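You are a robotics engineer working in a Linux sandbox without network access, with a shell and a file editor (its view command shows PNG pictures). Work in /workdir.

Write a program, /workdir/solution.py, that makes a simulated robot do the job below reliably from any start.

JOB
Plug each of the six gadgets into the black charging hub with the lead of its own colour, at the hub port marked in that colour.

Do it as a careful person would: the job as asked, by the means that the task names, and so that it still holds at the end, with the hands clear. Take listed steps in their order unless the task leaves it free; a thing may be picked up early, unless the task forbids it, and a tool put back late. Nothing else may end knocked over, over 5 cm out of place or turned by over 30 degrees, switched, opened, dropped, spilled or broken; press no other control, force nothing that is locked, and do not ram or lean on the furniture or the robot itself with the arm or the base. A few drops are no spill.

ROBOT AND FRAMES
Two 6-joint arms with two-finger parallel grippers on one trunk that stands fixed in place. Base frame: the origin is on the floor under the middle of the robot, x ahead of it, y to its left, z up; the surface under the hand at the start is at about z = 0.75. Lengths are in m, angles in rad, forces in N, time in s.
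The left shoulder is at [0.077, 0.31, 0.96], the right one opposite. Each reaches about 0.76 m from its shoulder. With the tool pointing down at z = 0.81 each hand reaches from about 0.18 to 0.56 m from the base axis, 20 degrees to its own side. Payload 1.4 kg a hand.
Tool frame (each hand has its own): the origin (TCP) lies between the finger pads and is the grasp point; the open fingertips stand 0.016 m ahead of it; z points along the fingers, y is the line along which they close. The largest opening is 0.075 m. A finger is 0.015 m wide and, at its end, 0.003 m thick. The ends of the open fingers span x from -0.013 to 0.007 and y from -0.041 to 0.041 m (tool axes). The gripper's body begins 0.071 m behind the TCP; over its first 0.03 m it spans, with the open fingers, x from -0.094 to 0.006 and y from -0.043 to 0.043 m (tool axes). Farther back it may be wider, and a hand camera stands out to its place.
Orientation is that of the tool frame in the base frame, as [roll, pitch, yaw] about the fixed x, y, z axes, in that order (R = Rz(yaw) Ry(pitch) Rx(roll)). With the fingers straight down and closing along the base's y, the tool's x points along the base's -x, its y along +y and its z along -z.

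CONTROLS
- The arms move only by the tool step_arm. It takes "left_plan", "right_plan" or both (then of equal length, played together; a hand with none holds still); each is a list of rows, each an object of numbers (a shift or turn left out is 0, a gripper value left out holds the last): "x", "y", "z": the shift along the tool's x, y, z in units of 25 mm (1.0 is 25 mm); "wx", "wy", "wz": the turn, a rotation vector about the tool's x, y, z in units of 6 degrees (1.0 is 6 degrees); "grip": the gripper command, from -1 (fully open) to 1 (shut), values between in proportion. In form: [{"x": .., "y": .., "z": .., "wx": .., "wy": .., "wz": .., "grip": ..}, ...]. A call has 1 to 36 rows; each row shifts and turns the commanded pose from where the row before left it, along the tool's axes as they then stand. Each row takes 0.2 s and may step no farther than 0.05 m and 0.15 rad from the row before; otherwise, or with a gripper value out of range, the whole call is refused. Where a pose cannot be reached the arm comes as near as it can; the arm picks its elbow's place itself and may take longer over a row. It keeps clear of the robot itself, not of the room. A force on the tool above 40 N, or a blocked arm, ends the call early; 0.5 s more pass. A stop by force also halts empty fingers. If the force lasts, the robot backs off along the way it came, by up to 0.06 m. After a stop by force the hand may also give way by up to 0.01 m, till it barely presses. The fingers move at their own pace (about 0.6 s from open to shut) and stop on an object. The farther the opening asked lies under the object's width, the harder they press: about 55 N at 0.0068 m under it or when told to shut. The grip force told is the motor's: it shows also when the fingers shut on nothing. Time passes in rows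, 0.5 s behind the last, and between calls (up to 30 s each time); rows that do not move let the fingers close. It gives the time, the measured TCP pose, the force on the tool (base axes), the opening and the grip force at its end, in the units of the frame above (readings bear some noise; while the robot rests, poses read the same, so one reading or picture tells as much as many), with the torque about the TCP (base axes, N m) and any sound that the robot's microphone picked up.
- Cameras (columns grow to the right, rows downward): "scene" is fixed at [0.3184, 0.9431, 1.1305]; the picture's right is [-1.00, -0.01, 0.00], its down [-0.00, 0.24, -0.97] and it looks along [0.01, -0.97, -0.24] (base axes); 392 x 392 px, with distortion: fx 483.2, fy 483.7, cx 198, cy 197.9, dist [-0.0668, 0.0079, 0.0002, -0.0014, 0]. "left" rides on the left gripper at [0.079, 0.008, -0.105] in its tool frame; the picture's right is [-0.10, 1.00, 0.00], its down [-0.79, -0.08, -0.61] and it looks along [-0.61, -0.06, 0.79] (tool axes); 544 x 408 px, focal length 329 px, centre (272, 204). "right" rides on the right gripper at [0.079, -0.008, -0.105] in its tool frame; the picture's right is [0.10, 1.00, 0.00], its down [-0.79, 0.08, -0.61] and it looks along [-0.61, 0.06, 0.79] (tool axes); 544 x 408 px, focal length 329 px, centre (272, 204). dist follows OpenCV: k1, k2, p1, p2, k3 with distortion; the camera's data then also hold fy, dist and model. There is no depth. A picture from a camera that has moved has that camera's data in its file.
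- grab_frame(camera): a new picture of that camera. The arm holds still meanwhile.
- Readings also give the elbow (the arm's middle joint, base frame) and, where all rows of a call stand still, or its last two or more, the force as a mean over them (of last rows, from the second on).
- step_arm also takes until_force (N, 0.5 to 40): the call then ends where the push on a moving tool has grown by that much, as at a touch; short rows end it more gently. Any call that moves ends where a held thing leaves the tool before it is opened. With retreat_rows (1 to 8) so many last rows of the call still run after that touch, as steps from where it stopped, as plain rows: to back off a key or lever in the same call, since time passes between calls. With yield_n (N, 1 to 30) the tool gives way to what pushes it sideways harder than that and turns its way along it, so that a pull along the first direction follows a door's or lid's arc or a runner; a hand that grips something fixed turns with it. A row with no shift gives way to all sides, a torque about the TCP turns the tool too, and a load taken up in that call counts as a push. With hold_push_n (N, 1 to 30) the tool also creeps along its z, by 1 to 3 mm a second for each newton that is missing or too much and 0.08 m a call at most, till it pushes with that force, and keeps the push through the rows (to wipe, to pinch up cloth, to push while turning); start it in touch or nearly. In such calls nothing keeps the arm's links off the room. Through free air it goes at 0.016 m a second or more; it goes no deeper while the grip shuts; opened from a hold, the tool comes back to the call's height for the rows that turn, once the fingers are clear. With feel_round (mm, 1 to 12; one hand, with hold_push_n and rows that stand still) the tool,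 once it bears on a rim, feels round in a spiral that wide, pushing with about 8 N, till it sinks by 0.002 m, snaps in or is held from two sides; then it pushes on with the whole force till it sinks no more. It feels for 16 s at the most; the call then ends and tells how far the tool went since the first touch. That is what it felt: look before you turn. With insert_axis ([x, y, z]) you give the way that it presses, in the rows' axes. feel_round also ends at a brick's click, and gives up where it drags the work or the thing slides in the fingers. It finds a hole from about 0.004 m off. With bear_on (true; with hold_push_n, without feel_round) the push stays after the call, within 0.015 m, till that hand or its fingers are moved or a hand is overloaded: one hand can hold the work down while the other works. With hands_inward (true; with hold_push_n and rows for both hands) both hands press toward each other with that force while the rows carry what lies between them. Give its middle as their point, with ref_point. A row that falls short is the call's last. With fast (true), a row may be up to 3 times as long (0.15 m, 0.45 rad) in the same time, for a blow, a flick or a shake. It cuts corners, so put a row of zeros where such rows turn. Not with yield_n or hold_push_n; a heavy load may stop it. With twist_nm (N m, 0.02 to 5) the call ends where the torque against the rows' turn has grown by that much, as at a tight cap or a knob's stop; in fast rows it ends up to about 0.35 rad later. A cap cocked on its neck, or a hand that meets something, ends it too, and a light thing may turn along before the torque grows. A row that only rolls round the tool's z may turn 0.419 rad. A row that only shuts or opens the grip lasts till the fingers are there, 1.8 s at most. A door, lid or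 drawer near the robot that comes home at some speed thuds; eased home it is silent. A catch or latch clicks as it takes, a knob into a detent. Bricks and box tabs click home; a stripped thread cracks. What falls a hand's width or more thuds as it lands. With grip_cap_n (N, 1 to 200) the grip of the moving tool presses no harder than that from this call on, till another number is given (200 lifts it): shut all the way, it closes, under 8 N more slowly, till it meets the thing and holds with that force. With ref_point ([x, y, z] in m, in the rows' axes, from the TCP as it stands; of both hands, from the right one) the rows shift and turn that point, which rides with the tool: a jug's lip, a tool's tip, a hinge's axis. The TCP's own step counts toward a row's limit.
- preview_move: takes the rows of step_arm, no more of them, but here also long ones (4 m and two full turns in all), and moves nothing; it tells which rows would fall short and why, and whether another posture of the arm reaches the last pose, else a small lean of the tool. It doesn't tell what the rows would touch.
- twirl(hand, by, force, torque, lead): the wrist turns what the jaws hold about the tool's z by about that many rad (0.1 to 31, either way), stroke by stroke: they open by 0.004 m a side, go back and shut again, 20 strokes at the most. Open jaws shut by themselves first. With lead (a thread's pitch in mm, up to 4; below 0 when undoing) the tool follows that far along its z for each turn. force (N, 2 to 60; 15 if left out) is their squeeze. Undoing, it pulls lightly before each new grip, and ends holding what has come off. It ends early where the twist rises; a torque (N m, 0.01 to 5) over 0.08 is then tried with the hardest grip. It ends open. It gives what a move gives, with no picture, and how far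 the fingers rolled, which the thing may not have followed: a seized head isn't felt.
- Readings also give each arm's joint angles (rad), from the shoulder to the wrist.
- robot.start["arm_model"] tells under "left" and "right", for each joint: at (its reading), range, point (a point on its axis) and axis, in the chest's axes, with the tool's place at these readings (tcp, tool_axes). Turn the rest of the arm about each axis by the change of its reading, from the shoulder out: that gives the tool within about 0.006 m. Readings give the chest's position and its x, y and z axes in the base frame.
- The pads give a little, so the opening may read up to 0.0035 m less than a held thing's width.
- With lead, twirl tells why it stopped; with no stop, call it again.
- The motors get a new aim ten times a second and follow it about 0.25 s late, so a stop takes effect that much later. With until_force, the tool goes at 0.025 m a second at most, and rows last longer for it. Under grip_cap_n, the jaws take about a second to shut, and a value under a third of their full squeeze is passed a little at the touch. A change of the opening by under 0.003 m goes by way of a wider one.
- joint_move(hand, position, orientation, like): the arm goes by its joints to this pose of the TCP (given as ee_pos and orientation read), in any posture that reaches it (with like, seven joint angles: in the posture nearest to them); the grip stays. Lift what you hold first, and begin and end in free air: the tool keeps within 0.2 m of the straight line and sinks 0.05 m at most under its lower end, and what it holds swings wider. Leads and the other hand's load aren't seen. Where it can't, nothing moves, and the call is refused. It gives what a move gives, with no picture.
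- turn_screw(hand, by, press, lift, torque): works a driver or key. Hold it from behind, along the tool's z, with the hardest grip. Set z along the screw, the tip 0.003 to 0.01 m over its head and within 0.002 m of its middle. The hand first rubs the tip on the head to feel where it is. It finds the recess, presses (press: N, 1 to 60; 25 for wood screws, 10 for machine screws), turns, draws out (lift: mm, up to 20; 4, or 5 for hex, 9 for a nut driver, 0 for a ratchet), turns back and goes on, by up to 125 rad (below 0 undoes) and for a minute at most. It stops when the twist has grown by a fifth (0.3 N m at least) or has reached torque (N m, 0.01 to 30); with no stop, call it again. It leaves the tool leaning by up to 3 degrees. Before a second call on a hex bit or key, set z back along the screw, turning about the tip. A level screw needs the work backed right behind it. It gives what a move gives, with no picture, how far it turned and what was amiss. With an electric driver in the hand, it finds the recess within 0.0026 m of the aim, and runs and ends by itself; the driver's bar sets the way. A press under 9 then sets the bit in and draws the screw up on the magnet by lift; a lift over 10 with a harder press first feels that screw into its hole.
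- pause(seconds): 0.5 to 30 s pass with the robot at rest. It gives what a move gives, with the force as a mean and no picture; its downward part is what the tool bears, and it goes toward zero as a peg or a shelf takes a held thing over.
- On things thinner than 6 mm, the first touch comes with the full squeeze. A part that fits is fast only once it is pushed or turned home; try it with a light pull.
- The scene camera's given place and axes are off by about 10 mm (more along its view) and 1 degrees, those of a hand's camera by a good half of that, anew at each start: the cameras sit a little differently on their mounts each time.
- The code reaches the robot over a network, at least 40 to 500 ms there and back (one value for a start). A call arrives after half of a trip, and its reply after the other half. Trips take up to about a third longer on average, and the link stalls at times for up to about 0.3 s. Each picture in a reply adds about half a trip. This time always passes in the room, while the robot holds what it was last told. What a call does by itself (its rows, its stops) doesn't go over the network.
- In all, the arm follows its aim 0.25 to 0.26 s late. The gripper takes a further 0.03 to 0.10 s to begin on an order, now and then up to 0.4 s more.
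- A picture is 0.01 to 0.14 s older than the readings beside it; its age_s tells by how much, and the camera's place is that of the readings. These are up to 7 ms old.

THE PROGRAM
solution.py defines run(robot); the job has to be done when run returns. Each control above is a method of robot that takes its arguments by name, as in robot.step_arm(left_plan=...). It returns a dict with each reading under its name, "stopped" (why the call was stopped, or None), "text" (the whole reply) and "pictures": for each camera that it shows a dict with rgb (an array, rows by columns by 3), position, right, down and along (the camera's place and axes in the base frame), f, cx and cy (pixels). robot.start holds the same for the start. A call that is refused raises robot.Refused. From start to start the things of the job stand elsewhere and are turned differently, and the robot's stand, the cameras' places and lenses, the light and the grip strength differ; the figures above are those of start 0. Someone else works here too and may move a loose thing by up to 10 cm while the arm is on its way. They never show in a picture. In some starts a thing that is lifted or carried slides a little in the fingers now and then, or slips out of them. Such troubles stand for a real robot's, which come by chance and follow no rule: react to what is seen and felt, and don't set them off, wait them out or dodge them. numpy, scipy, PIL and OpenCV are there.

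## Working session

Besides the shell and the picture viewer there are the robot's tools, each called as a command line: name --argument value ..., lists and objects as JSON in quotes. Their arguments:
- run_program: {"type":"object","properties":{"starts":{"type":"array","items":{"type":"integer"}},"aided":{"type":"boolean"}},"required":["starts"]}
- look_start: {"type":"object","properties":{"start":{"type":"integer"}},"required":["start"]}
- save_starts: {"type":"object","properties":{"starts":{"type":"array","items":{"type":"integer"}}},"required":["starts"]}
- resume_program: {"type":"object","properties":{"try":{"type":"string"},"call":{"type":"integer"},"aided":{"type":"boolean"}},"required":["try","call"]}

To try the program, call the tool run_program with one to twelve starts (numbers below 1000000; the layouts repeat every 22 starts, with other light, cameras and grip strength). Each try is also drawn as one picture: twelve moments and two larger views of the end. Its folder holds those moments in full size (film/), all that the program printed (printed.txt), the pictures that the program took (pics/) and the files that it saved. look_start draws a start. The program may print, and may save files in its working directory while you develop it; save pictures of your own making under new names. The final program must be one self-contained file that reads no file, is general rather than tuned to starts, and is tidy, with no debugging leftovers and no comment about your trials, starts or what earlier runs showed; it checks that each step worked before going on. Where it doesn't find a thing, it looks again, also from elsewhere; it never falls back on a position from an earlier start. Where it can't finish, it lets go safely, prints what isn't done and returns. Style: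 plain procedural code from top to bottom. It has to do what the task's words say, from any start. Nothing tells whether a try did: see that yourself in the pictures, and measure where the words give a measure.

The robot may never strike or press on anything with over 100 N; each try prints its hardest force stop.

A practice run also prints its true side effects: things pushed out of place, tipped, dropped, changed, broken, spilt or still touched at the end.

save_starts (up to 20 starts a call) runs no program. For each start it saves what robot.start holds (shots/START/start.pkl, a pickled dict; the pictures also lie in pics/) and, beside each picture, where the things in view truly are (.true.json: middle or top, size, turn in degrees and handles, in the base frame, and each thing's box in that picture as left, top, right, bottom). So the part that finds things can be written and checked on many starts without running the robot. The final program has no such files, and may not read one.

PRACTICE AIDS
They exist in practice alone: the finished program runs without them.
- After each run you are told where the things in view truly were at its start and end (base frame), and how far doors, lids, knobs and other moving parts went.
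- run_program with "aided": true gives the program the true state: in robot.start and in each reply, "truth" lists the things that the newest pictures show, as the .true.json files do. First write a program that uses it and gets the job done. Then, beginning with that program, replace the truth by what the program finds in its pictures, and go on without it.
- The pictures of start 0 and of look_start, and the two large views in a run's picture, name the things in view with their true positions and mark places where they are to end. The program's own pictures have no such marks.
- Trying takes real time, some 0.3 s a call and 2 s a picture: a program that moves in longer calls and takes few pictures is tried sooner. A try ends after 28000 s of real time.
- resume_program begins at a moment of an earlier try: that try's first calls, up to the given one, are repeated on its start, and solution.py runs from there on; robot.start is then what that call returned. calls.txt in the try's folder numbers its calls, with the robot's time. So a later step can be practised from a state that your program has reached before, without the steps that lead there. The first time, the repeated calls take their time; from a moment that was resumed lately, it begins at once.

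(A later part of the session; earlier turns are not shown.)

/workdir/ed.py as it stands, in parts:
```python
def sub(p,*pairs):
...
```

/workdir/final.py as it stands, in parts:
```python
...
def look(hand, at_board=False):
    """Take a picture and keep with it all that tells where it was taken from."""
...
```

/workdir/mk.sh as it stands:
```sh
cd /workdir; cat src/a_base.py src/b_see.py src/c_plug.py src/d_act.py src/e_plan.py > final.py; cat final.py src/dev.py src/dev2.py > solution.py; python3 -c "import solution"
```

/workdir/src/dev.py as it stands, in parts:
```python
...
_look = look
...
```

```bash
cd /workdir && cat src/b_see.py src/c_plug.py
```

```text
# ---------------------------------------------------------------- pictures

def look(hand, at_board=False):
    """Take a picture and keep with it all that tells where it was taken from."""
    picture = state["robot"].grab_frame(camera=hand)["pictures"][hand]
    camera = from_axes(picture["position"], [picture["right"], picture["down"], picture["along"]])
    rgb = cv2.GaussianBlur(np.asarray(picture["rgb"], np.float32) / 255, (0, 0), 0.7)
    if at_board:
        arms[hand]["board"].append(np.median(rgb[:len(rgb) // 3], axis=(0, 1)))
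    rgb *= BOARD / np.median(arms[hand]["board"] or [BOARD], axis=0)
    return {"hand": hand, "rgb": rgb, "angles": link_angles(hand), "mount": inv(read_pose(hand) @ GRIP) @ camera,
            "f": picture["f"], "centre": np.array([picture["cx"], picture["cy"]]) - 0.5}


def mount_pose(view, mean=None):
    return view["mount"] @ frame(*value((view["hand"], "camera"), mean).reshape(2, 3))


def camera_pose(view, mean=None):
    return grip_pose(view["hand"], view["angles"], mean) @ mount_pose(view, mean)


def project(view, camera, points):
    local = (np.asarray(points) - camera[:3, 3]) @ camera[:3, :3]
    return local[..., :2] / np.maximum(local[..., 2:], 0.01) * view["f"] + view["centre"]


def sample(image, pixels):
    return cv2.remap(image.astype(np.float32), pixels.astype(np.float32), None, cv2.INTER_LINEAR)


def lattice(middle, across, down, columns, rows):
    """Points of a plane, so many steps to either side of its middle."""
    row, column = np.mgrid[-rows:rows + 1, -columns:columns + 1]
    return np.array(middle) + column[..., None] * np.array(across) + row[..., None] * np.array(down)


def disc(size):
    return cv2.getStructuringElement(cv2.MORPH_ELLIPSE, (size, size))


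def colour_mask(rgb, colour, dimmest_white=0.2):
    hue, saturation, brightness = cv2.split(cv2.cvtColor(rgb, cv2.COLOR_RGB2HSV))
    if colour == "white":
        return (saturation < 0.3) & (rgb.min(2) > dimmest_white)
    low, high, least = HUES[colour]
    return ((hue - low) % 360 < high - low) & (saturation > least) & (brightness > 0.06)


def colour_strength(rgb, colour):
    return rgb.min(2) if colour == "white" else np.ptp(rgb, axis=2)


# ---------------------------------------------------------------- fingertips and sockets

def fingertip_misfit(view):
    """Find the open fingertips against a light ground; they tell where the camera sits on the hand."""
    tips, pixels = [(0, side * (WIDEST / 2 + 0.0015), 0) for side in (-1, 1)], []
    for tip in tips:
        grid = project(view, view["mount"], lattice(tip, (0, 1e-4, 0), (-0.5e-4, 0, -0.87e-4), 280, 280))
        grey = sample(view["rgb"].mean(2), grid)
        dark, light = np.percentile(grey, [1, 80])
        patches, _ = ndimage.label(grey < (dark + light) / 2)
        if light < 1.6 * dark or not patches[0].any():
            return None
        finger = patches == np.bincount(patches[0][patches[0] > 0]).argmax()
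        end = np.flatnonzero(finger.sum(1) > 12).max(initial=0)
        if not 20 < end < 550 or finger[end - 20].sum() > 90:
            return None
        pixels.append(grid[end, round(np.flatnonzero(finger[end - 4]).mean())])
    return lambda mean: (project(view, mount_pose(view, mean), tips) - pixels).ravel() / 0.25


def dark_holes(view):
    """(name, pixel) of each small dark patch that one of the six colours surrounds."""
    found, brightness = [], view["rgb"].max(2)
    for colour in COLOURS:
        mask = colour_mask(view["rgb"], colour)
        strength = colour_strength(view["rgb"], colour) * mask
        patches, _ = ndimage.label(strength <= 0.62 * cv2.morphologyEx(strength, cv2.MORPH_CLOSE, disc(25)))
        for number, box in enumerate(ndimage.find_objects(patches), 1):
            height, width = patches[box].shape
            box = tuple(slice(max(side.start - 4, 0), side.stop + 4) for side in box)
            hole = (patches[box] == number).astype(np.uint8)
            if not (3 <= height <= 30 and 5 <= width <= 55) or hole.shape != (height + 8, width + 8):
                continue
            ring = cv2.dilate(hole, disc(7)) > cv2.dilate(hole, disc(3))
            dark = np.percentile(brightness[box][hole > 0], 30) < 0.75 * np.median(brightness[box][ring])
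            if hole.sum() < max(15, 0.5 * height * width) or mask[box][ring].mean() < 0.93 or not dark:
                continue
            row, column = np.add(ndimage.center_of_mass(hole), (box[0].start, box[1].start))
            beside = mask[round(row), np.clip(np.round(column + width * np.r_[-1.4:-0.8:0.05, 0.8:1.4:0.05]), 0, mask.shape[1] - 1).astype(int)]
            found.append(((colour, "gadget" if beside.mean() > 0.95 else "hub"), np.array([column, row])))
    return found


def socket_row(view):
    """The largest set of holes, each of another name, that lie on one line across the picture."""
    holes, best = dark_holes(view), {}
    for (_, first), (_, second) in itertools.combinations(holes, 2):
        run, rise = second - first
        if abs(run) > max(25, 2 * abs(rise)):
            row = {name: pixel for name, pixel in holes if abs((pixel - first) @ (rise / run, -1)) < 1.5}
            best = max(best, row, key=len)
    return best if len(best) >= 3 else {}


def match_socket(view, name):
    """Pixel of an empty socket near where it is expected, or None."""
    grid = project(view, camera_pose(view), lattice(value(name), (0, 2e-4, 0), (0, 0, 2e-4), 70, 52))
    if grid.min() < 0 or (grid.max((0, 1)) > view["rgb"].shape[1::-1]).any():
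        return None
    strength = colour_strength(sample(view["rgb"], grid), name[0])
    up, across = np.abs(np.mgrid[-27:28, -45:46]) * 0.2
    shapes = [(across > 7.2) | (up > 3.4)] if name[1] == "hub" else [(across > 5.4) | (up > 2.5), np.hypot(across, up) > 3.9]
    fits = [cv2.matchTemplate(strength, cv2.GaussianBlur(shape.astype(np.float32), (0, 0), 3), cv2.TM_CCOEFF_NORMED)
            for shape in shapes]
    _, fit, _, (column, row) = cv2.minMaxLoc(np.max(fits, axis=0))
    return grid[row + 27, column + 45] if fit > 0.85 and 0 < row < 50 and 0 < column < 50 else None


def socket_misfit(view, seen):
    pixels = np.array(list(seen.values()))
    return lambda mean: (project(view, camera_pose(view, mean), [value(name, mean) for name in seen]) - pixels).ravel() / 0.4


def along_rack(count, margin):
    """Values of y spread evenly between the outermost sockets."""
    places = [value(name)[1] for name in sockets]
    return np.linspace(min(places) + margin, max(places) - margin, count) if places else []


def look_and_correct(hand):
    """Take a picture and let the empty sockets in it correct the estimate."""
    view = look(hand)
    doubt((hand, "wobble"), [0.0015] * 6, forget=True)
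    view["empty"] = {name: pixel for name in sockets if (pixel := match_socket(view, name)) is not None}
    if view["empty"]:
        correct(socket_misfit(view, view["empty"]), rounds=1)
    return view


def survey():
    """Look along the rack with each hand: finds the sockets and calibrates arms and cameras on them."""
    prior, misfits = (state["mean"].copy(), state["cov"].copy()), []

    def take_in(misfit):
        misfits.append(misfit)
        correct(lambda mean: np.concatenate([each(mean) for each in misfits]), prior, rounds=2)

    def station(hand, goal):
        if reaches(hand, goal) and travel(hand, goal, opening=0.02):
            view = look(hand, at_board=True)
            seen = socket_row(view)
            if seen:
                take_in(socket_misfit(view, seen))
                sockets.update({name: sockets.get(name, 0) + 1 for name in seen})

    state["working"] = "left"
    for hand, side in SIDE.items():
        for y, dip in ((0.33, -0.5), (0.2, -0.7), (0.45, -0.6), (0.45, 0.4)):
            travel(hand, inv(rack_pose()) @ level(0.43, side * y, 1.02, 0, dip), opening=WIDEST)
            misfit = fingertip_misfit(look(hand))
            if misfit:
                take_in(misfit)
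                break
        for x, y, z in ((-0.14, 0.08, 0.145), (-0.1, -0.04, 0.11), (-0.08, 0.16, 0.1), (-0.08, 0.3, 0.1)):
            station(hand, level(x, side * y, z))
        end = max((side * value(name)[1] for name in sockets), default=0.3) - 0.04
        for x, part, z, yaw, dip in ((-0.04, 1, 0.07, 0, 0), (-0.07, 0.8, 0.09, -0.5, 0), (-0.06, 0.6, 0.14, 0, 0.4),
                                     (-0.04, 0.5, 0.07, 0, 0), (-0.07, 0.3, 0.09, 0.5, 0), (-0.04, 0, 0.07, 0, 0)):
            station(hand, level(x, side * end * part, z, side * yaw, dip))


# ---------------------------------------------------------------- finding plugs

@functools.lru_cache(None)
def plug_shape(end):
    """Corner points of a plug's convex parts: rounded body, sleeve and the first bit of its lead."""
    corners = np.array(list(itertools.product((-1, 1), repeat=3)))
    body = np.vstack([corners * (np.array(BODY[end]) / 2 - 0.001 * (1 - axis)) for axis in np.eye(3)])
    rings = [[(x, radius * math.cos(turn), radius * math.sin(turn)) for turn in np.arange(10) * math.pi / 5]
             for x, radius in ((-0.012, 0.0033), (-0.021, 0.0023), (-0.021, 0.0017), (-0.034, 0.0017))]
    return body, np.vstack(rings[:2]), np.vstack(rings[2:])


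def outline_scorer(view, camera, mask, near):
    """A function that counts the pixels on the mask less those off it within a shape's outline."""
    middle = project(view, camera, near)
    half = round(2 * view["f"] * 0.045 / norm(near - camera[:3, 3]))
    votes = sample(mask * 2.0 - 1, lattice(middle, (0.5, 0), (0, 0.5), half, half))

    def score(pose, parts):
        outline = np.zeros(votes.shape, np.float32)
        for part in parts:
            points = ((project(view, camera, carried(pose, part)) - middle) * 2 + half) * 16
            cv2.fillConvexPoly(outline, cv2.convexHull(points.round().astype(np.int32)), 1, shift=4)
        return float(np.vdot(outline, votes)) / 4, float(outline.sum()) / 4

    return score


def climb(merit):
    """The three numbers, of about unit size, with the highest merit."""
    best, top = np.zeros(3), merit(np.zeros(3))
    steps = np.array([step for step in itertools.product((0, 1, -1), repeat=3) if 0 < np.abs(step).sum() < 3])
    for size in (1, 0.4, 0.15):
        for _ in range(12):
            merits = [merit(best + size * step) for step in steps]
            if max(merits) <= top:
                break
            best, top = best + size * steps[np.argmax(merits)], max(merits)
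    return best


def loose_plugs(view, colour):
    """What looks like a plug of this colour lying before the rack; each as {end: (fit, pose)}."""
    camera, mask = camera_pose(view), colour_mask(view["rgb"], colour, dimmest_white=0.3)
    ahead = grip_pose(view["hand"], view["angles"])[1, 3]
    ground = lattice((-0.2, ahead, 0.0045), (0.001, 0, 0), (0, 0.001, 0), 185, 150)
    width = cv2.distanceTransform((sample(mask, project(view, camera, ground)) > 0.5).astype(np.uint8), cv2.DIST_L2, 5)
    cores = (width > 5) & (norm(ground - camera[:3, 3], axis=2) < 2.6 * camera[2, 3])
    patches, count = ndimage.label(ndimage.binary_dilation(cores, iterations=2))
    sightings = []
    for number in range(1, count + 1):
        core = ground[cores & (patches == number)]
        x, y, _ = middle = core.mean(0)
        if len(core) > 900 or abs(y - ahead) > 0.13:
            continue
        score, tries = outline_scorer(view, camera, mask, middle), []
        for end, roll in itertools.product(BODY, (0, math.pi / 2)):
            def pose_at(change, yaw):
                return level(x + 0.002 * change[0], y + 0.002 * change[1], BODY[end][1 if roll else 2] / 2,
                             yaw + 0.15 * change[2]) @ frame(turn=(roll, 0, 0))

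            yaw = max(np.arange(24) * math.pi / 12, key=lambda yaw: score(pose_at(np.zeros(3), yaw), plug_shape(end)))
            for yaw in (yaw, yaw + math.pi):
                pose = pose_at(climb(lambda change: score(pose_at(change, yaw), plug_shape(end))[0]), yaw)
                votes, area = score(pose, plug_shape(end))
                unusual = 0.06 * (1 - pose[0, 0]) + 0.03 * roll  # most plugs lie flat and face the rack
                tries.append((votes - unusual * area, area, end, pose))
        tries.sort(key=lambda attempt: attempt[0])
        most, area = tries[-1][:2]
        if most > 0.6 * area:
            sightings.append({end: (votes / area, pose) for votes, _, end, pose in tries})
    return distinct(sightings)


def best_fit(sighting):
    return max(fit for fit, _ in sighting.values())


def distinct(sightings):
    """Of the sightings of one place, keep the best."""
    sightings = sorted(sightings, key=best_fit, reverse=True)
    return [sighting for count, sighting in enumerate(sightings)
            if all(apart(sighting["hub"][1], earlier["hub"][1]) > 0.011 for earlier in sightings[:count])]


def recognise(colour, sightings):
    """Tell a lead's loose plugs apart by shape and last place; notes their poses and gives their names."""
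    def merit(name, sighting):
        if sighting is None:
            return 0.35
        fit, pose = sighting[name[1]]
        return fit - 3 * min(apart(pose, plugs.get(name, pose)), 0.05)

    names = [(colour, end) for end in BODY if (colour, end) not in seated]
    best = max(itertools.permutations(sightings + [None, None], len(names)), key=lambda order: sum(map(merit, names, order)))
    seen = {name: sighting[name[1]][1] for name, sighting in zip(names, best) if sighting}
    plugs.update(seen)
    return set(seen)


def search(colours, first_y):
    """Look over the board, from first_y outwards, till the loose plugs of these leads are found. Gives their names."""
    wanted = {name for name in NAMES if name[0] in colours} - seated
    sightings = {colour: [] for colour in colours}
    stops = sorted(along_rack(6, 0.025), key=lambda y: abs(y - first_y))
    for (x, dip), y in itertools.product(((-0.115, 0.2), (-0.21, 0.4), (-0.07, 0.5)), stops):
        goal = level(x, y, 0.1, 0, dip)
        if travel(hand_on_side(goal), goal, opening=0.02):
            view = look_and_correct(hand_on_side(goal))
            sightings = {colour: distinct(earlier + loose_plugs(view, colour)) for colour, earlier in sightings.items()}
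        if all(sum(best_fit(each) > 0.75 for each in sightings[colour]) >= sum(name[0] == colour for name in wanted)
               for colour in colours):
            break
    return set().union(*(recognise(colour, sightings[colour]) for colour in colours))


def find(hand, name):
    """Look for a plug where it was last, else all over the board. Gives the names of the plugs seen."""
    x, y = plugs[name][:2, 3]
    goal = level(x - 0.045, y, 0.075, 0, 0.1)
    hand = hand if reaches(hand, goal) else hand_on_side(goal)
    travel(hand, goal, opening=BODY[name[1]][1] + 0.012)
    seen = recognise(name[0], loose_plugs(look_and_correct(hand), name[0]))
    return seen if name in seen else search([name[0]], y)


def held_pose(view, name, guess):
    """The pose of a plug in the grip, from its outline between the fingers; None if it isn't there or hangs askew."""
    mask = ndimage.binary_closing(colour_mask(view["rgb"], name[0]), np.ones((7, 1)))
    score, parts = outline_scorer(view, mount_pose(view), mask, guess[:3, 3]), plug_shape(name[1])[:2]

    def pose_at(change):
        return frame((0.0015 * change[0], 0, 0.001 * change[1])) @ guess @ frame(turn=(0, 0.03 * change[2], 0))

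    pose = pose_at(climb(lambda change: score(pose_at(change), parts)[0] - 30 * math.sqrt(1 + change @ change)))
    votes, area = score(pose, parts)
    return pose if votes > 0.3 * area and abs(pose[2, 0]) < 0.25 and pose[0, 3] > 0.002 else None
```

```bash
cd /workdir && cat src/d_act.py src/e_plan.py
```

```text
# ---------------------------------------------------------------- handling plugs

def mate(name):
    return name[0], "gadget" if name[1] == "hub" else "hub"


def home(name):
    return frame(value(name) + (SEATED, 0, 0))


def over(plug, height):
    """The grip's pose at some height over the place where it takes a plug."""
    return level(*plug[:2, 3], height, heading(plug)) @ frame((-PINCH, 0, 0))


def held_width(hand):
    """The width of what the jaws hold; the pads give a little."""
    return state["reply"][hand + "_grip_width"] + 0.001


def let_go(hand):
    set_jaws(hand, held_width(hand) + 0.008)
    move(hand, frame((0, 0, 0.025)) @ grip_pose(hand) @ frame((-0.006, 0, 0)), stride=0.015)


def pick(hand, name):
    """Close the jaws on a lying plug, with the fingertips on the board, and lift it. Gives its likely pose in the grip."""
    travel(hand, over(plugs[name], 0.024), opening=BODY[name[1]][1] + 0.012)
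    expected = plugs[name]
    if name not in recognise(name[0], loose_plugs(look_and_correct(hand), name[0])) or apart(plugs[name], expected) > 0.02:
        return None
    move(hand, over(plugs[name], 0.015), stride=0.012)
    press(hand, over(plugs[name], 0.001), (0, 0, -0.5), stride=0.012)
    set_jaws(hand, 0)
    if held_width(hand) < 0.007:
        return let_go(hand)
    held = frame(((inv(grip_pose(hand)) @ plugs[name])[0, 3] - 0.001, 0, 0.0025))
    move(hand, over(plugs[name], 0.024), stride=0.015)
    return held


def put_down(hand, name, held, spot):
    goal = spot @ inv(held)
    travel(hand, frame((0, 0, 0.015)) @ goal)
    if held_width(hand) > 0.007:
        press(hand, goal, (0, 0, -0.5), stride=0.012)
    plugs[name] = level(*(grip_pose(hand) @ held)[:2, 3], 0)
    let_go(hand)


def feel_for_socket(hand, target, above):
    """Set the plug's tip on the face above its socket and slide it down; tells whether it dropped in.

    target is the grip's pose with the plug home.
    """
    def offset():
        return gap(grip_pose(hand), target)[:3]

    for _ in range(3):
        move(hand, frame((-0.023, 0, above)) @ target, stride=0.015)
        move(hand, frame((-0.013, 0, above)) @ target, stride=0.005)
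        if abs(offset()[1]) < 0.0007:
            break
    press(hand, frame((-0.006, 0, above)) @ target, (0, 0, 0), (5, 0, -0.5), (1.5, 0, -0.2), stride=0.012)
    face = offset()[0]
    for height in (-0.002, -0.005, -0.008):
        press(hand, frame((face, 0, height)) @ target, (1.5, 0, -0.2), stride=0.002)
        if offset()[0] > face + 0.0013:
            return True
    return False


def push_home(hand, forces):
    """Push an entered plug with one force after another, rocking it, till it snaps in or the arm gives up.

    The push slopes down a little, or it would tip the gadget.
    """
    goal, ramp = frame((0.003, 0, 0.0005)) @ grip_pose(hand), [(4, 0, -0.8), (8, 0, -1.6)]
    for force in forces:
        rocking = [(force, y, z - 0.2 * force) for y, z in ((0, 0), (1, -1), (-1, -1), (-1, 1), (1, 1), (0, 0))]
        free, ramp = press(hand, goal, *ramp, *rocking, stride=0.03), []
        if state["snapped"] or not free:
            break
    press(hand, goal, *[(8, 0, -1.6)] * free, (4, 0, -1.5), (0, 0, -0.5))


def insert(hand, name, held):
    """Bring a held plug to its socket and push it home. Tells whether it snapped in."""
    def before(distance, y=0.0, z=0.0):
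        return frame((-distance, y, z)) @ home(name) @ inv(held)

    travel(hand, before(0.035, math.copysign(0.022, plugs[mate(name)][1, 3] - value(name)[1]), 0.035))
    if held_width(hand) < 0.007:
        return False
    doubt(name, (0.0003, 0.0007, 0.0003))
    look_and_correct(hand)
    move(hand, before(0.05, 0, 0.025), before(0.05))
    held, forces = held_pose(look_and_correct(hand), name, held), iter((10.5, 12.5, 15, 17, 19))
    for y, above in ((0, 3), (1.5, 3), (-1.5, 3), (0, 6), (3, 4), (-3, 4)):
        if held is None or held_width(hand) < 0.007:
            return False
        state["snapped"] = False
        if feel_for_socket(hand, before(0, y / 1000), above / 1000):
            push_home(hand, forces)
            doubt("rack", (0.0005, 0.0003, 0, 0.001))
        if state["snapped"]:
            return True
        move(hand, frame((-0.015, 0, 0)) @ grip_pose(hand), stride=0.015)
    doubt(name, (0.001, 0.002, 0.002))
    return False


def carry(hand, name, spot):
    """Take a plug that has just been seen to a spot on the board or, with no spot, into its socket."""
    held = pick(hand, name)
    if held is None:
        return
    pile[:] = [colour for colour in pile if colour != name[0]] + [name[0]]
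    width, there = held_width(hand), plugs[name]
    if width < 0.0105:  # it stood on its edge: tip it over towards the other end of its lead
        roll = math.copysign(0.85, -(inv(over(there, 0)) @ plugs[mate(name)])[1, 3])
        return put_down(hand, name, held, level(*there[:2, 3], 0.014, heading(there)) @ frame(turn=(roll, 0, 0)))
    if spot is None and abs(width - BODY[name[1]][1]) < 0.0015 and insert(hand, name, held):
        seated.add(name)
        plugs[name] = home(name)
        return let_go(hand)
    if spot is None:
        here = grip_pose(hand)
        spot = min(((crowding + 10 * apart(spot, here), spot) for spot, crowding, hands in free_spots(name[0])
                    if hand in hands and apart(spot, plugs[mate(name)]) > BESIDE), key=lambda each: each[0])[1]
    put_down(hand, name, held, spot)


# ---------------------------------------------------------------- planning

def course(colour):
    """Points along a lead, roughly: a curve that leaves each plug backwards, and the plugs' corners."""
    ends = [plugs[colour, end] for end in BODY]
    slack = 0.6 * math.sqrt(max(LEAD ** 2 - apart(*ends) ** 2, 0))
    knots = np.vstack([carried(ends[0], [(0.02, 0, 0), (-slack, 0, 0)]), carried(ends[1], [(-slack, 0, 0), (0.02, 0, 0)])])
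    part = np.linspace(0, 1, 100)[:, None]
    curve = np.hstack([math.comb(3, k) * part ** k * (1 - part) ** (3 - k) for k in range(4)]) @ knots
    return np.vstack([curve, *(carried(plugs[colour, end], plug_shape(end)[0]) for end in BODY)])[:, :2]


@functools.lru_cache(None)
def hands_at(x, y):
    """The hands that can take a plug at this place, even if it has swung round a little."""
    return {hand for hand, side in SIDE.items() if reaches(hand, *(over(level(x, y, 0, side * yaw), CARRY) for yaw in (0.5, -0.3)))}


def free_spots(colour):
    """Places to lay a plug of this lead, as (pose, crowding by other leads, hands that reach it)."""
    others = np.vstack([course(other) for other in known_leads() if other != colour] + [(1, 0)])
    spots = []

    def room(x, y):
        return min(ROOM, *(norm(others - (x + ahead, y), axis=1).min() for ahead in (-0.015, 0, 0.015)))

    for y in along_rack(121, 0):
        x = -0.075 if room(-0.075, y) == ROOM else -0.105
        spots.append((level(x, y, 0.0045), ((ROOM - room(x, y)) / 0.009) ** 4, hands_at(x, round(y * 50) / 50)))
    return spots


def next_move(colour, goals):
    """The first of the cheapest moves that take a lead's plugs to their goals, as (hand, name, spot), or None.

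    A goal is a range of y on the board, or None for the socket. The plugs go by turns, so that the lead
    is neither pulled tight nor crossed, and are laid down on the way where the other hand has to take over.
    """
    spots, places, hops, arrived = free_spots(colour), [], [], []
    names = [(colour, end) for end in BODY]
    for name, goal in zip(names, goals):
        ends = [(pose, 0, {hand for hand in SIDE if reaches(hand, over(pose, pose[2, 3]), over(pose, CARRY))})
                for pose in (plugs[name], home(name))]
        places.append(ends[:1] if name in seated else ends + spots)
        served = np.array([[hand in hands for hand in SIDE] for _, _, hands in places[-1]])
        index, y = np.arange(len(served)), np.array([pose[1, 3] for pose, _, _ in places[-1]])
        allowed = (served @ served.T) & (index >= (1 if goal is None else 2))
        hops.append(np.where(allowed, [1 + crowding for _, crowding, _ in places[-1]], np.inf))
        arrived.append((name in seated) | (index == 1 if goal is None else (goal[0] <= y) & (y <= goal[1])))
    span = -np.subtract.outer(*([pose[1, 3] for pose, _, _ in each] for each in places)) * np.sign(value(names[1]) - value(names[0]))[1]
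    strain = np.where(span < BESIDE - 0.006, np.inf, span + (span / 0.285) ** 8)
    cost = np.where(np.outer(*arrived), 0, np.inf)
    for _ in range(8):
        after = strain + cost
        cost = np.minimum.reduce([cost, (hops[0][:, :, None] + after).min(1), (hops[1] + after[:, None]).min(2)])
    if not 0 < cost[0, 0] < np.inf:
        return None
    firsts = [hops[0][0] + after[:, 0], hops[1][0] + after[0]]
    end = int(firsts[1].min() < firsts[0].min())
    index = firsts[end].argmin()
    (start, _, here), (spot, _, there) = places[end][0], places[end][index]
    hand = max(here & there, key=lambda hand: SIDE[hand] * (rack_pose() @ (start + 2 * spot))[1, 3])
    return hand, names[end], None if index == 1 else spot


def bring(colour, goals):
    """Move one lead's plugs to their goals, looking and planning anew before each move. Tells whether they got there."""
    in_sight = set()
    for _ in range(20):
        step = next_move(colour, goals)
        if step is None:
            break
        hand, name, spot = step
        if name in in_sight:
            carry(hand, name, spot)
            in_sight = set()
        else:
            in_sight = find(hand, name)
            if name not in in_sight:
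                break
    return all(name in seated or goal and goal[0] <= plugs[name][1, 3] <= goal[1]
               for name, goal in zip(itertools.product([colour], BODY), goals))


def known_leads():
    return [colour for colour in COLOURS if all((colour, end) in known for end in BODY for known in (plugs, sockets))]


def next_job(colours):
    """Which of these leads to move next and where to, so that no loose plug gets buried under another lead.

    A lead is plugged in at both ends, or at its gadget with its other plug laid beside it, or it is set aside
    before the hub. A layout lists (colour, y of the hub plug, y of the gadget plug, loose plugs), uppermost last.
    """
    ports = [value(name)[1] for name in sockets if name[1] == "hub"]
    low, high = min(ports), max(ports)

    def jobs(colour, y_hub, y_gadget, loose):
        port, socket = (value((colour, end))[1] for end in BODY)
        way = math.copysign(BESIDE, port - socket)
        yield (None, None), (colour, port, socket, 0)
        if loose == 2:
            yield ((socket + way - 0.012, socket + way + 0.012), None), (colour, socket + way, socket, 1)
            if not low < (y_hub + y_gadget) / 2 < high:
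                for middle in (low + 0.05, high - 0.05):
                    yield ((middle - 0.043, middle + 0.043),) * 2, (colour, middle + way / 2, middle - way / 2, 2)

    @functools.lru_cache(None)
    def cheapest(layout):
        options = []
        for rank, lead in enumerate(layout):
            rest = layout[:rank] + layout[rank + 1:]
            above = sum(other[0] in pile or other not in start for other in layout[rank + 1:]
                        if max(other[1:3]) > min(lead[1:3]) and min(other[1:3]) < max(lead[1:3]))
            for goals, after in jobs(*lead):
                buried = sum(min(after[1:3]) - ROOM < y < max(after[1:3]) + ROOM for other in rest for y in other[1:1 + other[3]])
                effort = lead[3] + 0.1 * sum(other[3] for other in rest) * abs(after[2] - lead[2])  # short ways first: they clear the board
                options.append((above + (0.5 if after[3] == 2 else buried), effort, lead[0], goals, rest + (after,) * bool(after[3])))
        least = min((option[0] for option in options), default=0)
        return min(((3 * trouble + effort + cheapest(then)[0], *job) for trouble, effort, *job, then in options if trouble == least),
                   key=lambda option: option[0], default=(0,))

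    order = sorted(colours, key=lambda colour: pile.index(colour) if colour in pile else -1)
    start = tuple((colour, *(plugs[colour, end][1, 3] for end in BODY), sum((colour, end) not in seated for end in BODY))
                  for colour in order)
    return cheapest(start)[1:]


# ---------------------------------------------------------------- the job

def inspect():
    """Look along the rack once more; a socket that shows empty isn't done."""
    for y in along_rack(4, 0.04):
        goal = level(-0.09, y, 0.11)
        travel(hand_on_side(goal), goal, opening=0.02)
        seated.difference_update(look_and_correct(hand_on_side(goal))["empty"])


def unfinished(colours):
    return [colour for colour in colours if not all((colour, end) in seated for end in BODY)]


def run(robot):
    state["robot"] = robot
    start_arms()
    start_estimate()
    for _ in range(3):
        if len(sockets) < len(NAMES):
            survey()
        search(unfinished(COLOURS), grip_pose(state["working"])[1, 3])
        waiting = known_leads()
        while waiting := unfinished(waiting):
            colour, goals = next_job(waiting)
            if not bring(colour, goals):
                waiting.remove(colour)
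        inspect()
        if not unfinished(COLOURS):
            break
    park(state["working"])
    for colour, end in sorted(set(NAMES) - seated):
        print(f"Not done: the {colour} lead isn't plugged into the {end}.")
```

```bash
cd /workdir && cat src/dev.py src/dev2.py; cat sm.py f.sh ed.py
```

```text
# ---- development hooks
import pickle, time
np.set_printoptions(precision=1, suppress=True, linewidth=220)
LOG = []
def log(*a):
    with open('log.txt', 'a') as f: f.write('%6.1f ' % state['reply']['clock'] + ' '.join(map(str, a)) + '\n')
def truth(name):
    for t in state['reply'].get('truth') or state.get('truth') or []:
        if t['name'] == '%s %s plug' % (name[0], 'usb' if name[1] == 'hub' else 'small'): return t
def tstr(name):
    t = truth(name)
    if not t or 'B' not in state: return '-'
    p = carried(inv(state['B']), t['centre']) * 1e3
    return '(%.1f %.1f %.0f y%.0f t%s h%.0f)' % (*p, t.get('yaw', 0) + 90 - np.degrees(heading(state['B'])), t.get('tilt'), np.diff(t['foot_top_z'])[0] * 1e3)
def hubmid(): return np.mean([value(n)[1] for n in NAMES[::2]])
def pstr(P): return '(%.1f %.1f %.1f y%.1f p%.1f r%.1f)' % (*((P[:3, 3] - [0, hubmid(), 0]) * 1e3), np.degrees(heading(P)), np.degrees(P[2, 0]), np.degrees(P[2, 1]))
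def board():
    PY = {'red usb': -.30, 'red small': -.25, 'white small': -.19, 'white usb': -.14, 'blue usb': -.08, 'blue small': -.03, 'yellow small': .03, 'yellow usb': .08, 'purple small': .14, 'purple usb': .19, 'green usb': .25, 'green small': .30}
    A = np.array([[PY[t['name'][:-5]], *t['centre'][:2]] for t in state['robot'].start.get('truth', []) if 'plug' in t['name']])
    if len(A):
        a, b = np.polyfit(A[:, 0], A[:, 1], 1); c, d = np.polyfit(A[:, 0], A[:, 2], 1)
        state['B'] = level(b, d, 0.764, np.arctan2(-a, c)) @ frame([0.063, 0, 0])
_look = look
def look(hand):
    v = _look(hand); state['calls'] = state.get('calls', 0) + 1
    v['n'] = len(LOG)
    LOG.append(dict({k: x for k, x in v.items() if k != 'rgb'}, mean=state['mean'].copy(), reply={k: x for k, x in state['reply'].items() if k != 'pictures'}, tag=state.get('tag'), call=state['calls'], plugs=dict(plugs), seated=set(seated)))
    return v
MOVES = []
_drive = drive
def drive(hand, aims, opening=None, stride=0.04):
    q0 = arms[hand]['angles'].copy(); state['calls'] = state.get('calls', 0) + 1
    ok = _drive(hand, aims, opening, stride)
    qa = solve(hand, aims[-1], lambda at: forward(hand, at)[0], arms[hand]['angles'])[0]
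    MOVES.append(dict(hand=hand, q0=q0, aim=qa, q=arms[hand]['angles'].copy(), n=len(aims), stride=stride, tag=state.get('tag'), sag=arms[hand]['sag'].copy(), ok=ok, pose=grip_pose(hand), t=state['reply']['clock'], F=state['reply'][hand + '_contact_force']))
    extra = [l.replace('; the commanded pose is now the measured one', ';=')[:200] for l in state['reply']['text'].split('\n') if 'reach' in l or not l.startswith(('clock', 'left', 'right', 'chest', 'stops so'))]
    if extra: log('      ', extra)
    return ok
def dump():
    pickle.dump(dict(views=LOG, moves=MOVES, B=state.get('B'), mean=state['mean'], cov=state['cov'], start={k: v for k, v in state['robot'].start.items() if k != 'pictures'}), open('log.pkl', 'wb'))
def draw(view, camera, fits, tag):
    im = (np.clip(view['rgb'][:, :, ::-1] * 1.3, 0, 1) * 255).astype(np.uint8)
    big = cv2.resize(im, None, fx=2, fy=2)
    for end, pose in fits:
        for part in plug_shape(end):
            pts = (project(view, camera, carried(pose, part)) * 2 + 0.5) * 16
            cv2.polylines(big, [cv2.convexHull(pts.round().astype(np.int32))], True, (255, 255, 0), 1, cv2.LINE_AA, 4)
    cv2.imwrite('d%03d_%s.jpg' % (view['n'], tag), big[::-1, ::-1])
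N = {c[0].upper() + ('u' if e == 'hub' else 's'): (c, e) for c, e in NAMES}
I = {v: k for k, v in N.items()}
_recognise = recognise
def recognise(colour, sightings):
    r = _recognise(colour, sightings)
    if state.get('tag'): log(' see', len(LOG) - 1, ['%.2f/%.2f' % (s['hub'][0], s['gadget'][0]) for s in sightings], *['%s %s true %s' % (I[n], pstr(plugs[n]), tstr(n)) for n in sorted(r)])
    return r
_held = held_pose
def held_pose(view, name, guess):
    p = _held(view, name, guess); LOG[view['n']].update(guess=guess, held=p, name=name); state['held'] = p
    log(' held', view['n'], 'w', state['reply'][view['hand'] + '_grip_width'], 'guess', guess[[0, 2], 3] * 1e3, *(['NONE'] if p is None else ['fit', p[[0, 2], 3] * 1e3, 'pitch %.1f' % np.degrees(p[2, 0]), pstr(grip_pose(view['hand']) @ p)]), 'true', tstr(name), 'own', name in view['empty'], len(view['empty']))
    return p
_lac = look_and_correct
def look_and_correct(hand):
    a = grip_pose(hand); v = _lac(hand); d = gap(grip_pose(hand), a)[:3] * 1e3
    LOG[v['n']].update(mean=state['mean'].copy(), before=LOG[v['n']]['mean'], empty=v['empty'])
    if norm(d) > 1.5: log('  innov', v['n'], len(v['empty']), d)
    if seated & set(v['empty']): log('  EMPTY', v['n'], seated & set(v['empty']))
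    return v
_move = move
def move(hand, *goals, **k):
    r = _move(hand, *goals, **k); name = state.get('ins'); F = k.get('forces')
    if name and state.get('held') is not None and (F or k.get('stride') == 0.005):
        kind = 'near' if not F else 'slide' if k['stride'] == 0.002 else 'touch' if k['stride'] == 0.012 else 'ease' if F[-1][0] == 0 else 'push %s' % F[-1][0]
        log('   ' + kind, gap(grip_pose(hand) @ state['held'], home(name))[:3] * 1e3, tstr(name), state['reply'][hand + '_contact_force'] if F else '')
    if not r and not F: log('  MOVE FAILED', pstr(goals[-1]))
    return r
class Enough(Exception): pass
_insert = insert
def insert(hand, name, held):
    state['ins'] = name; state['held'] = None; r = _insert(hand, name, held); state['ins'] = None
    if not r: log('  INSERT FAILED'); state['bad'] = state.get('bad', 0) + 1
    return r
_pick = pick
def pick(hand, name):
    r = _pick(hand, name); state['bad'] = state.get('bad', 0) + (r is None)
    log('  PICK FAILED' if r is None else '  picked', state['reply'][hand + '_grip_width'], 'z %.1f' % (MOVES[-2]['pose'][2, 3] * 1e3), tstr(name)); return r
_carry = carry
def carry(hand, name, spot):
    if state['reply']['clock'] > 1400 or state.get('bad', 0) >= 5: raise Enough
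    state['tag'] = I[name] + ('!' if spot is None else '%.0f' % ((spot[1, 3] - hubmid()) * 1e3))
    log('==', state['tag'], hand, 'call', state['calls']); state['seq'] = state.get('seq', []) + [state['tag']]
    _carry(hand, name, spot); log('  done', tstr(name))
_search = search
def search(colours, *a):
    log('SEARCH', colours); r = _search(colours, *a); state['tag'] = state.get('tag') or 'first'
    log('found', *['%s %s' % (I[n], pstr(plugs[n])) for n in sorted(r)]); return r
_survey = survey
def survey():
    _survey(); log('survey', {I[n]: k for n, k in sockets.items()}, np.array([value(n)[1] - hubmid() for n in NAMES]) * 1e3, value('rack') * 1e3)
_run = run
def run(robot):
    state['robot'] = robot; board()
    try: _run(robot)
    except Enough: print('CUT OFF')
    finally:
        print(len(state.get('seq', [])), 'moves'); dump()
"""one line a run: each move with flags"""
import sys,re
lim=int(sys.argv[1])
for run in sys.argv[2:]:
    out=[]; 
    for l in open(run+'/log.txt'):
        t=l[:6].strip(); b=l[7:].strip()
        if b.startswith('=='): out.append(b.split()[2][0]+':'+b.split()[1]+' ')
        elif b.startswith('survey'):
            d=eval(b[7:b.index('}')+1]); out.append('[%d socks min %s] '%(len(d),min(d.items(),key=lambda k:k[1])))
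        elif b.startswith('found') and len(out)==1: out.append('[%d plugs] '%b.count('('))
        elif out:
            for k,f in (('touch','t'),('slide','.'),('push 1','P'),('PICK FAILED','<pick>'),('INSERT FAILED','<INS>'),('MOVE FAILED','<mv>'),('SEARCH','<search>'),('EMPTY','<EMPTY>')):
                if b.startswith(k): out[-1]+=f; break
            if b.startswith('held') and 'NONE' in b: out[-1]+='<none>'
            if 'blocked' in b: out[-1]+='b'
            if b.startswith("['") and not re.fullmatch(r"\[('heard: snap'(, )?)?('stopped in row \d+ \(\w+ hand\): the arm was blocked[^']*;=')?\]",b): out[-1]+='{'+b[2:60]+'}'
    print(run[5:],t,len(out)-2,' '.join(o.strip() for o in out[:lim+2]),'\n')
# f.sh run pattern nlines width
awk -v a="$2" -v n=$3 'index($0,a)&&!s{s=1} s&&n-->0' /workdir/runs/$1/log.txt | sed 's/stopped in row/row/; s/the arm was //; s/ p0.0 r0.0//g; s/ 4.5 y/ y/g' | cut -c1-${4:-170}
def sub(p,*pairs):
    p='/workdir/src/'+p+'.py'; s=open(p).read()
    for a,b in pairs:
        if isinstance(a,tuple):
            i=s.index(a[0]); j=s.index(a[1],i) if a[1] else len(s); s=s[:i]+b+s[j:]
        else:
            assert a in s,(p,a); s=s.replace(a,b)
    open(p,'w').write(s)
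```

```bash
cd /workdir && python3 - <<'E'
from ed import sub
sub('dev',("def look(hand):\n    v = _look(hand);","def look(hand, **k):\n    v = _look(hand, **k);"))
E
sh mk.sh; python3 -m pyflakes final.py 2>&1 | head; cat off.py; grep -c . final.py
```

```text
python3.13: No module named pyflakes
"""offline helpers: rebuild views from a run's log.pkl"""
import pickle,glob,json,cv2,numpy as np,types,os
def load_src(files=('a_base','b_see','c_plug')):
    S=types.ModuleType('S'); exec('\n'.join(open('/workdir/src/%s.py'%f).read() for f in files),S.__dict__); return S
def open_run(S,run):
    L=pickle.load(open(run+'/log.pkl','rb'))
    S.state['robot']=types.SimpleNamespace(start=L['start']); S.start_arms(); S.start_estimate(); S.state['mean']=L['mean']; S.state['cov']=L['cov']
    fs=sorted(f for f in glob.glob(run+'/pics/*.png') if not os.path.basename(f).startswith('000'))
    fs=sorted(fs,key=lambda f:int(os.path.basename(f).split('_')[0]))
    L['files']=fs
    return L
def view(S,L,n):
    v=dict(L['views'][n]); rgb=cv2.imread(L['files'][n])[:,:,::-1]
    v['rgb']=cv2.GaussianBlur(np.asarray(rgb,np.float32)/255,(0,0),0.7); S.state['mean']=v['mean']; return v
702
```

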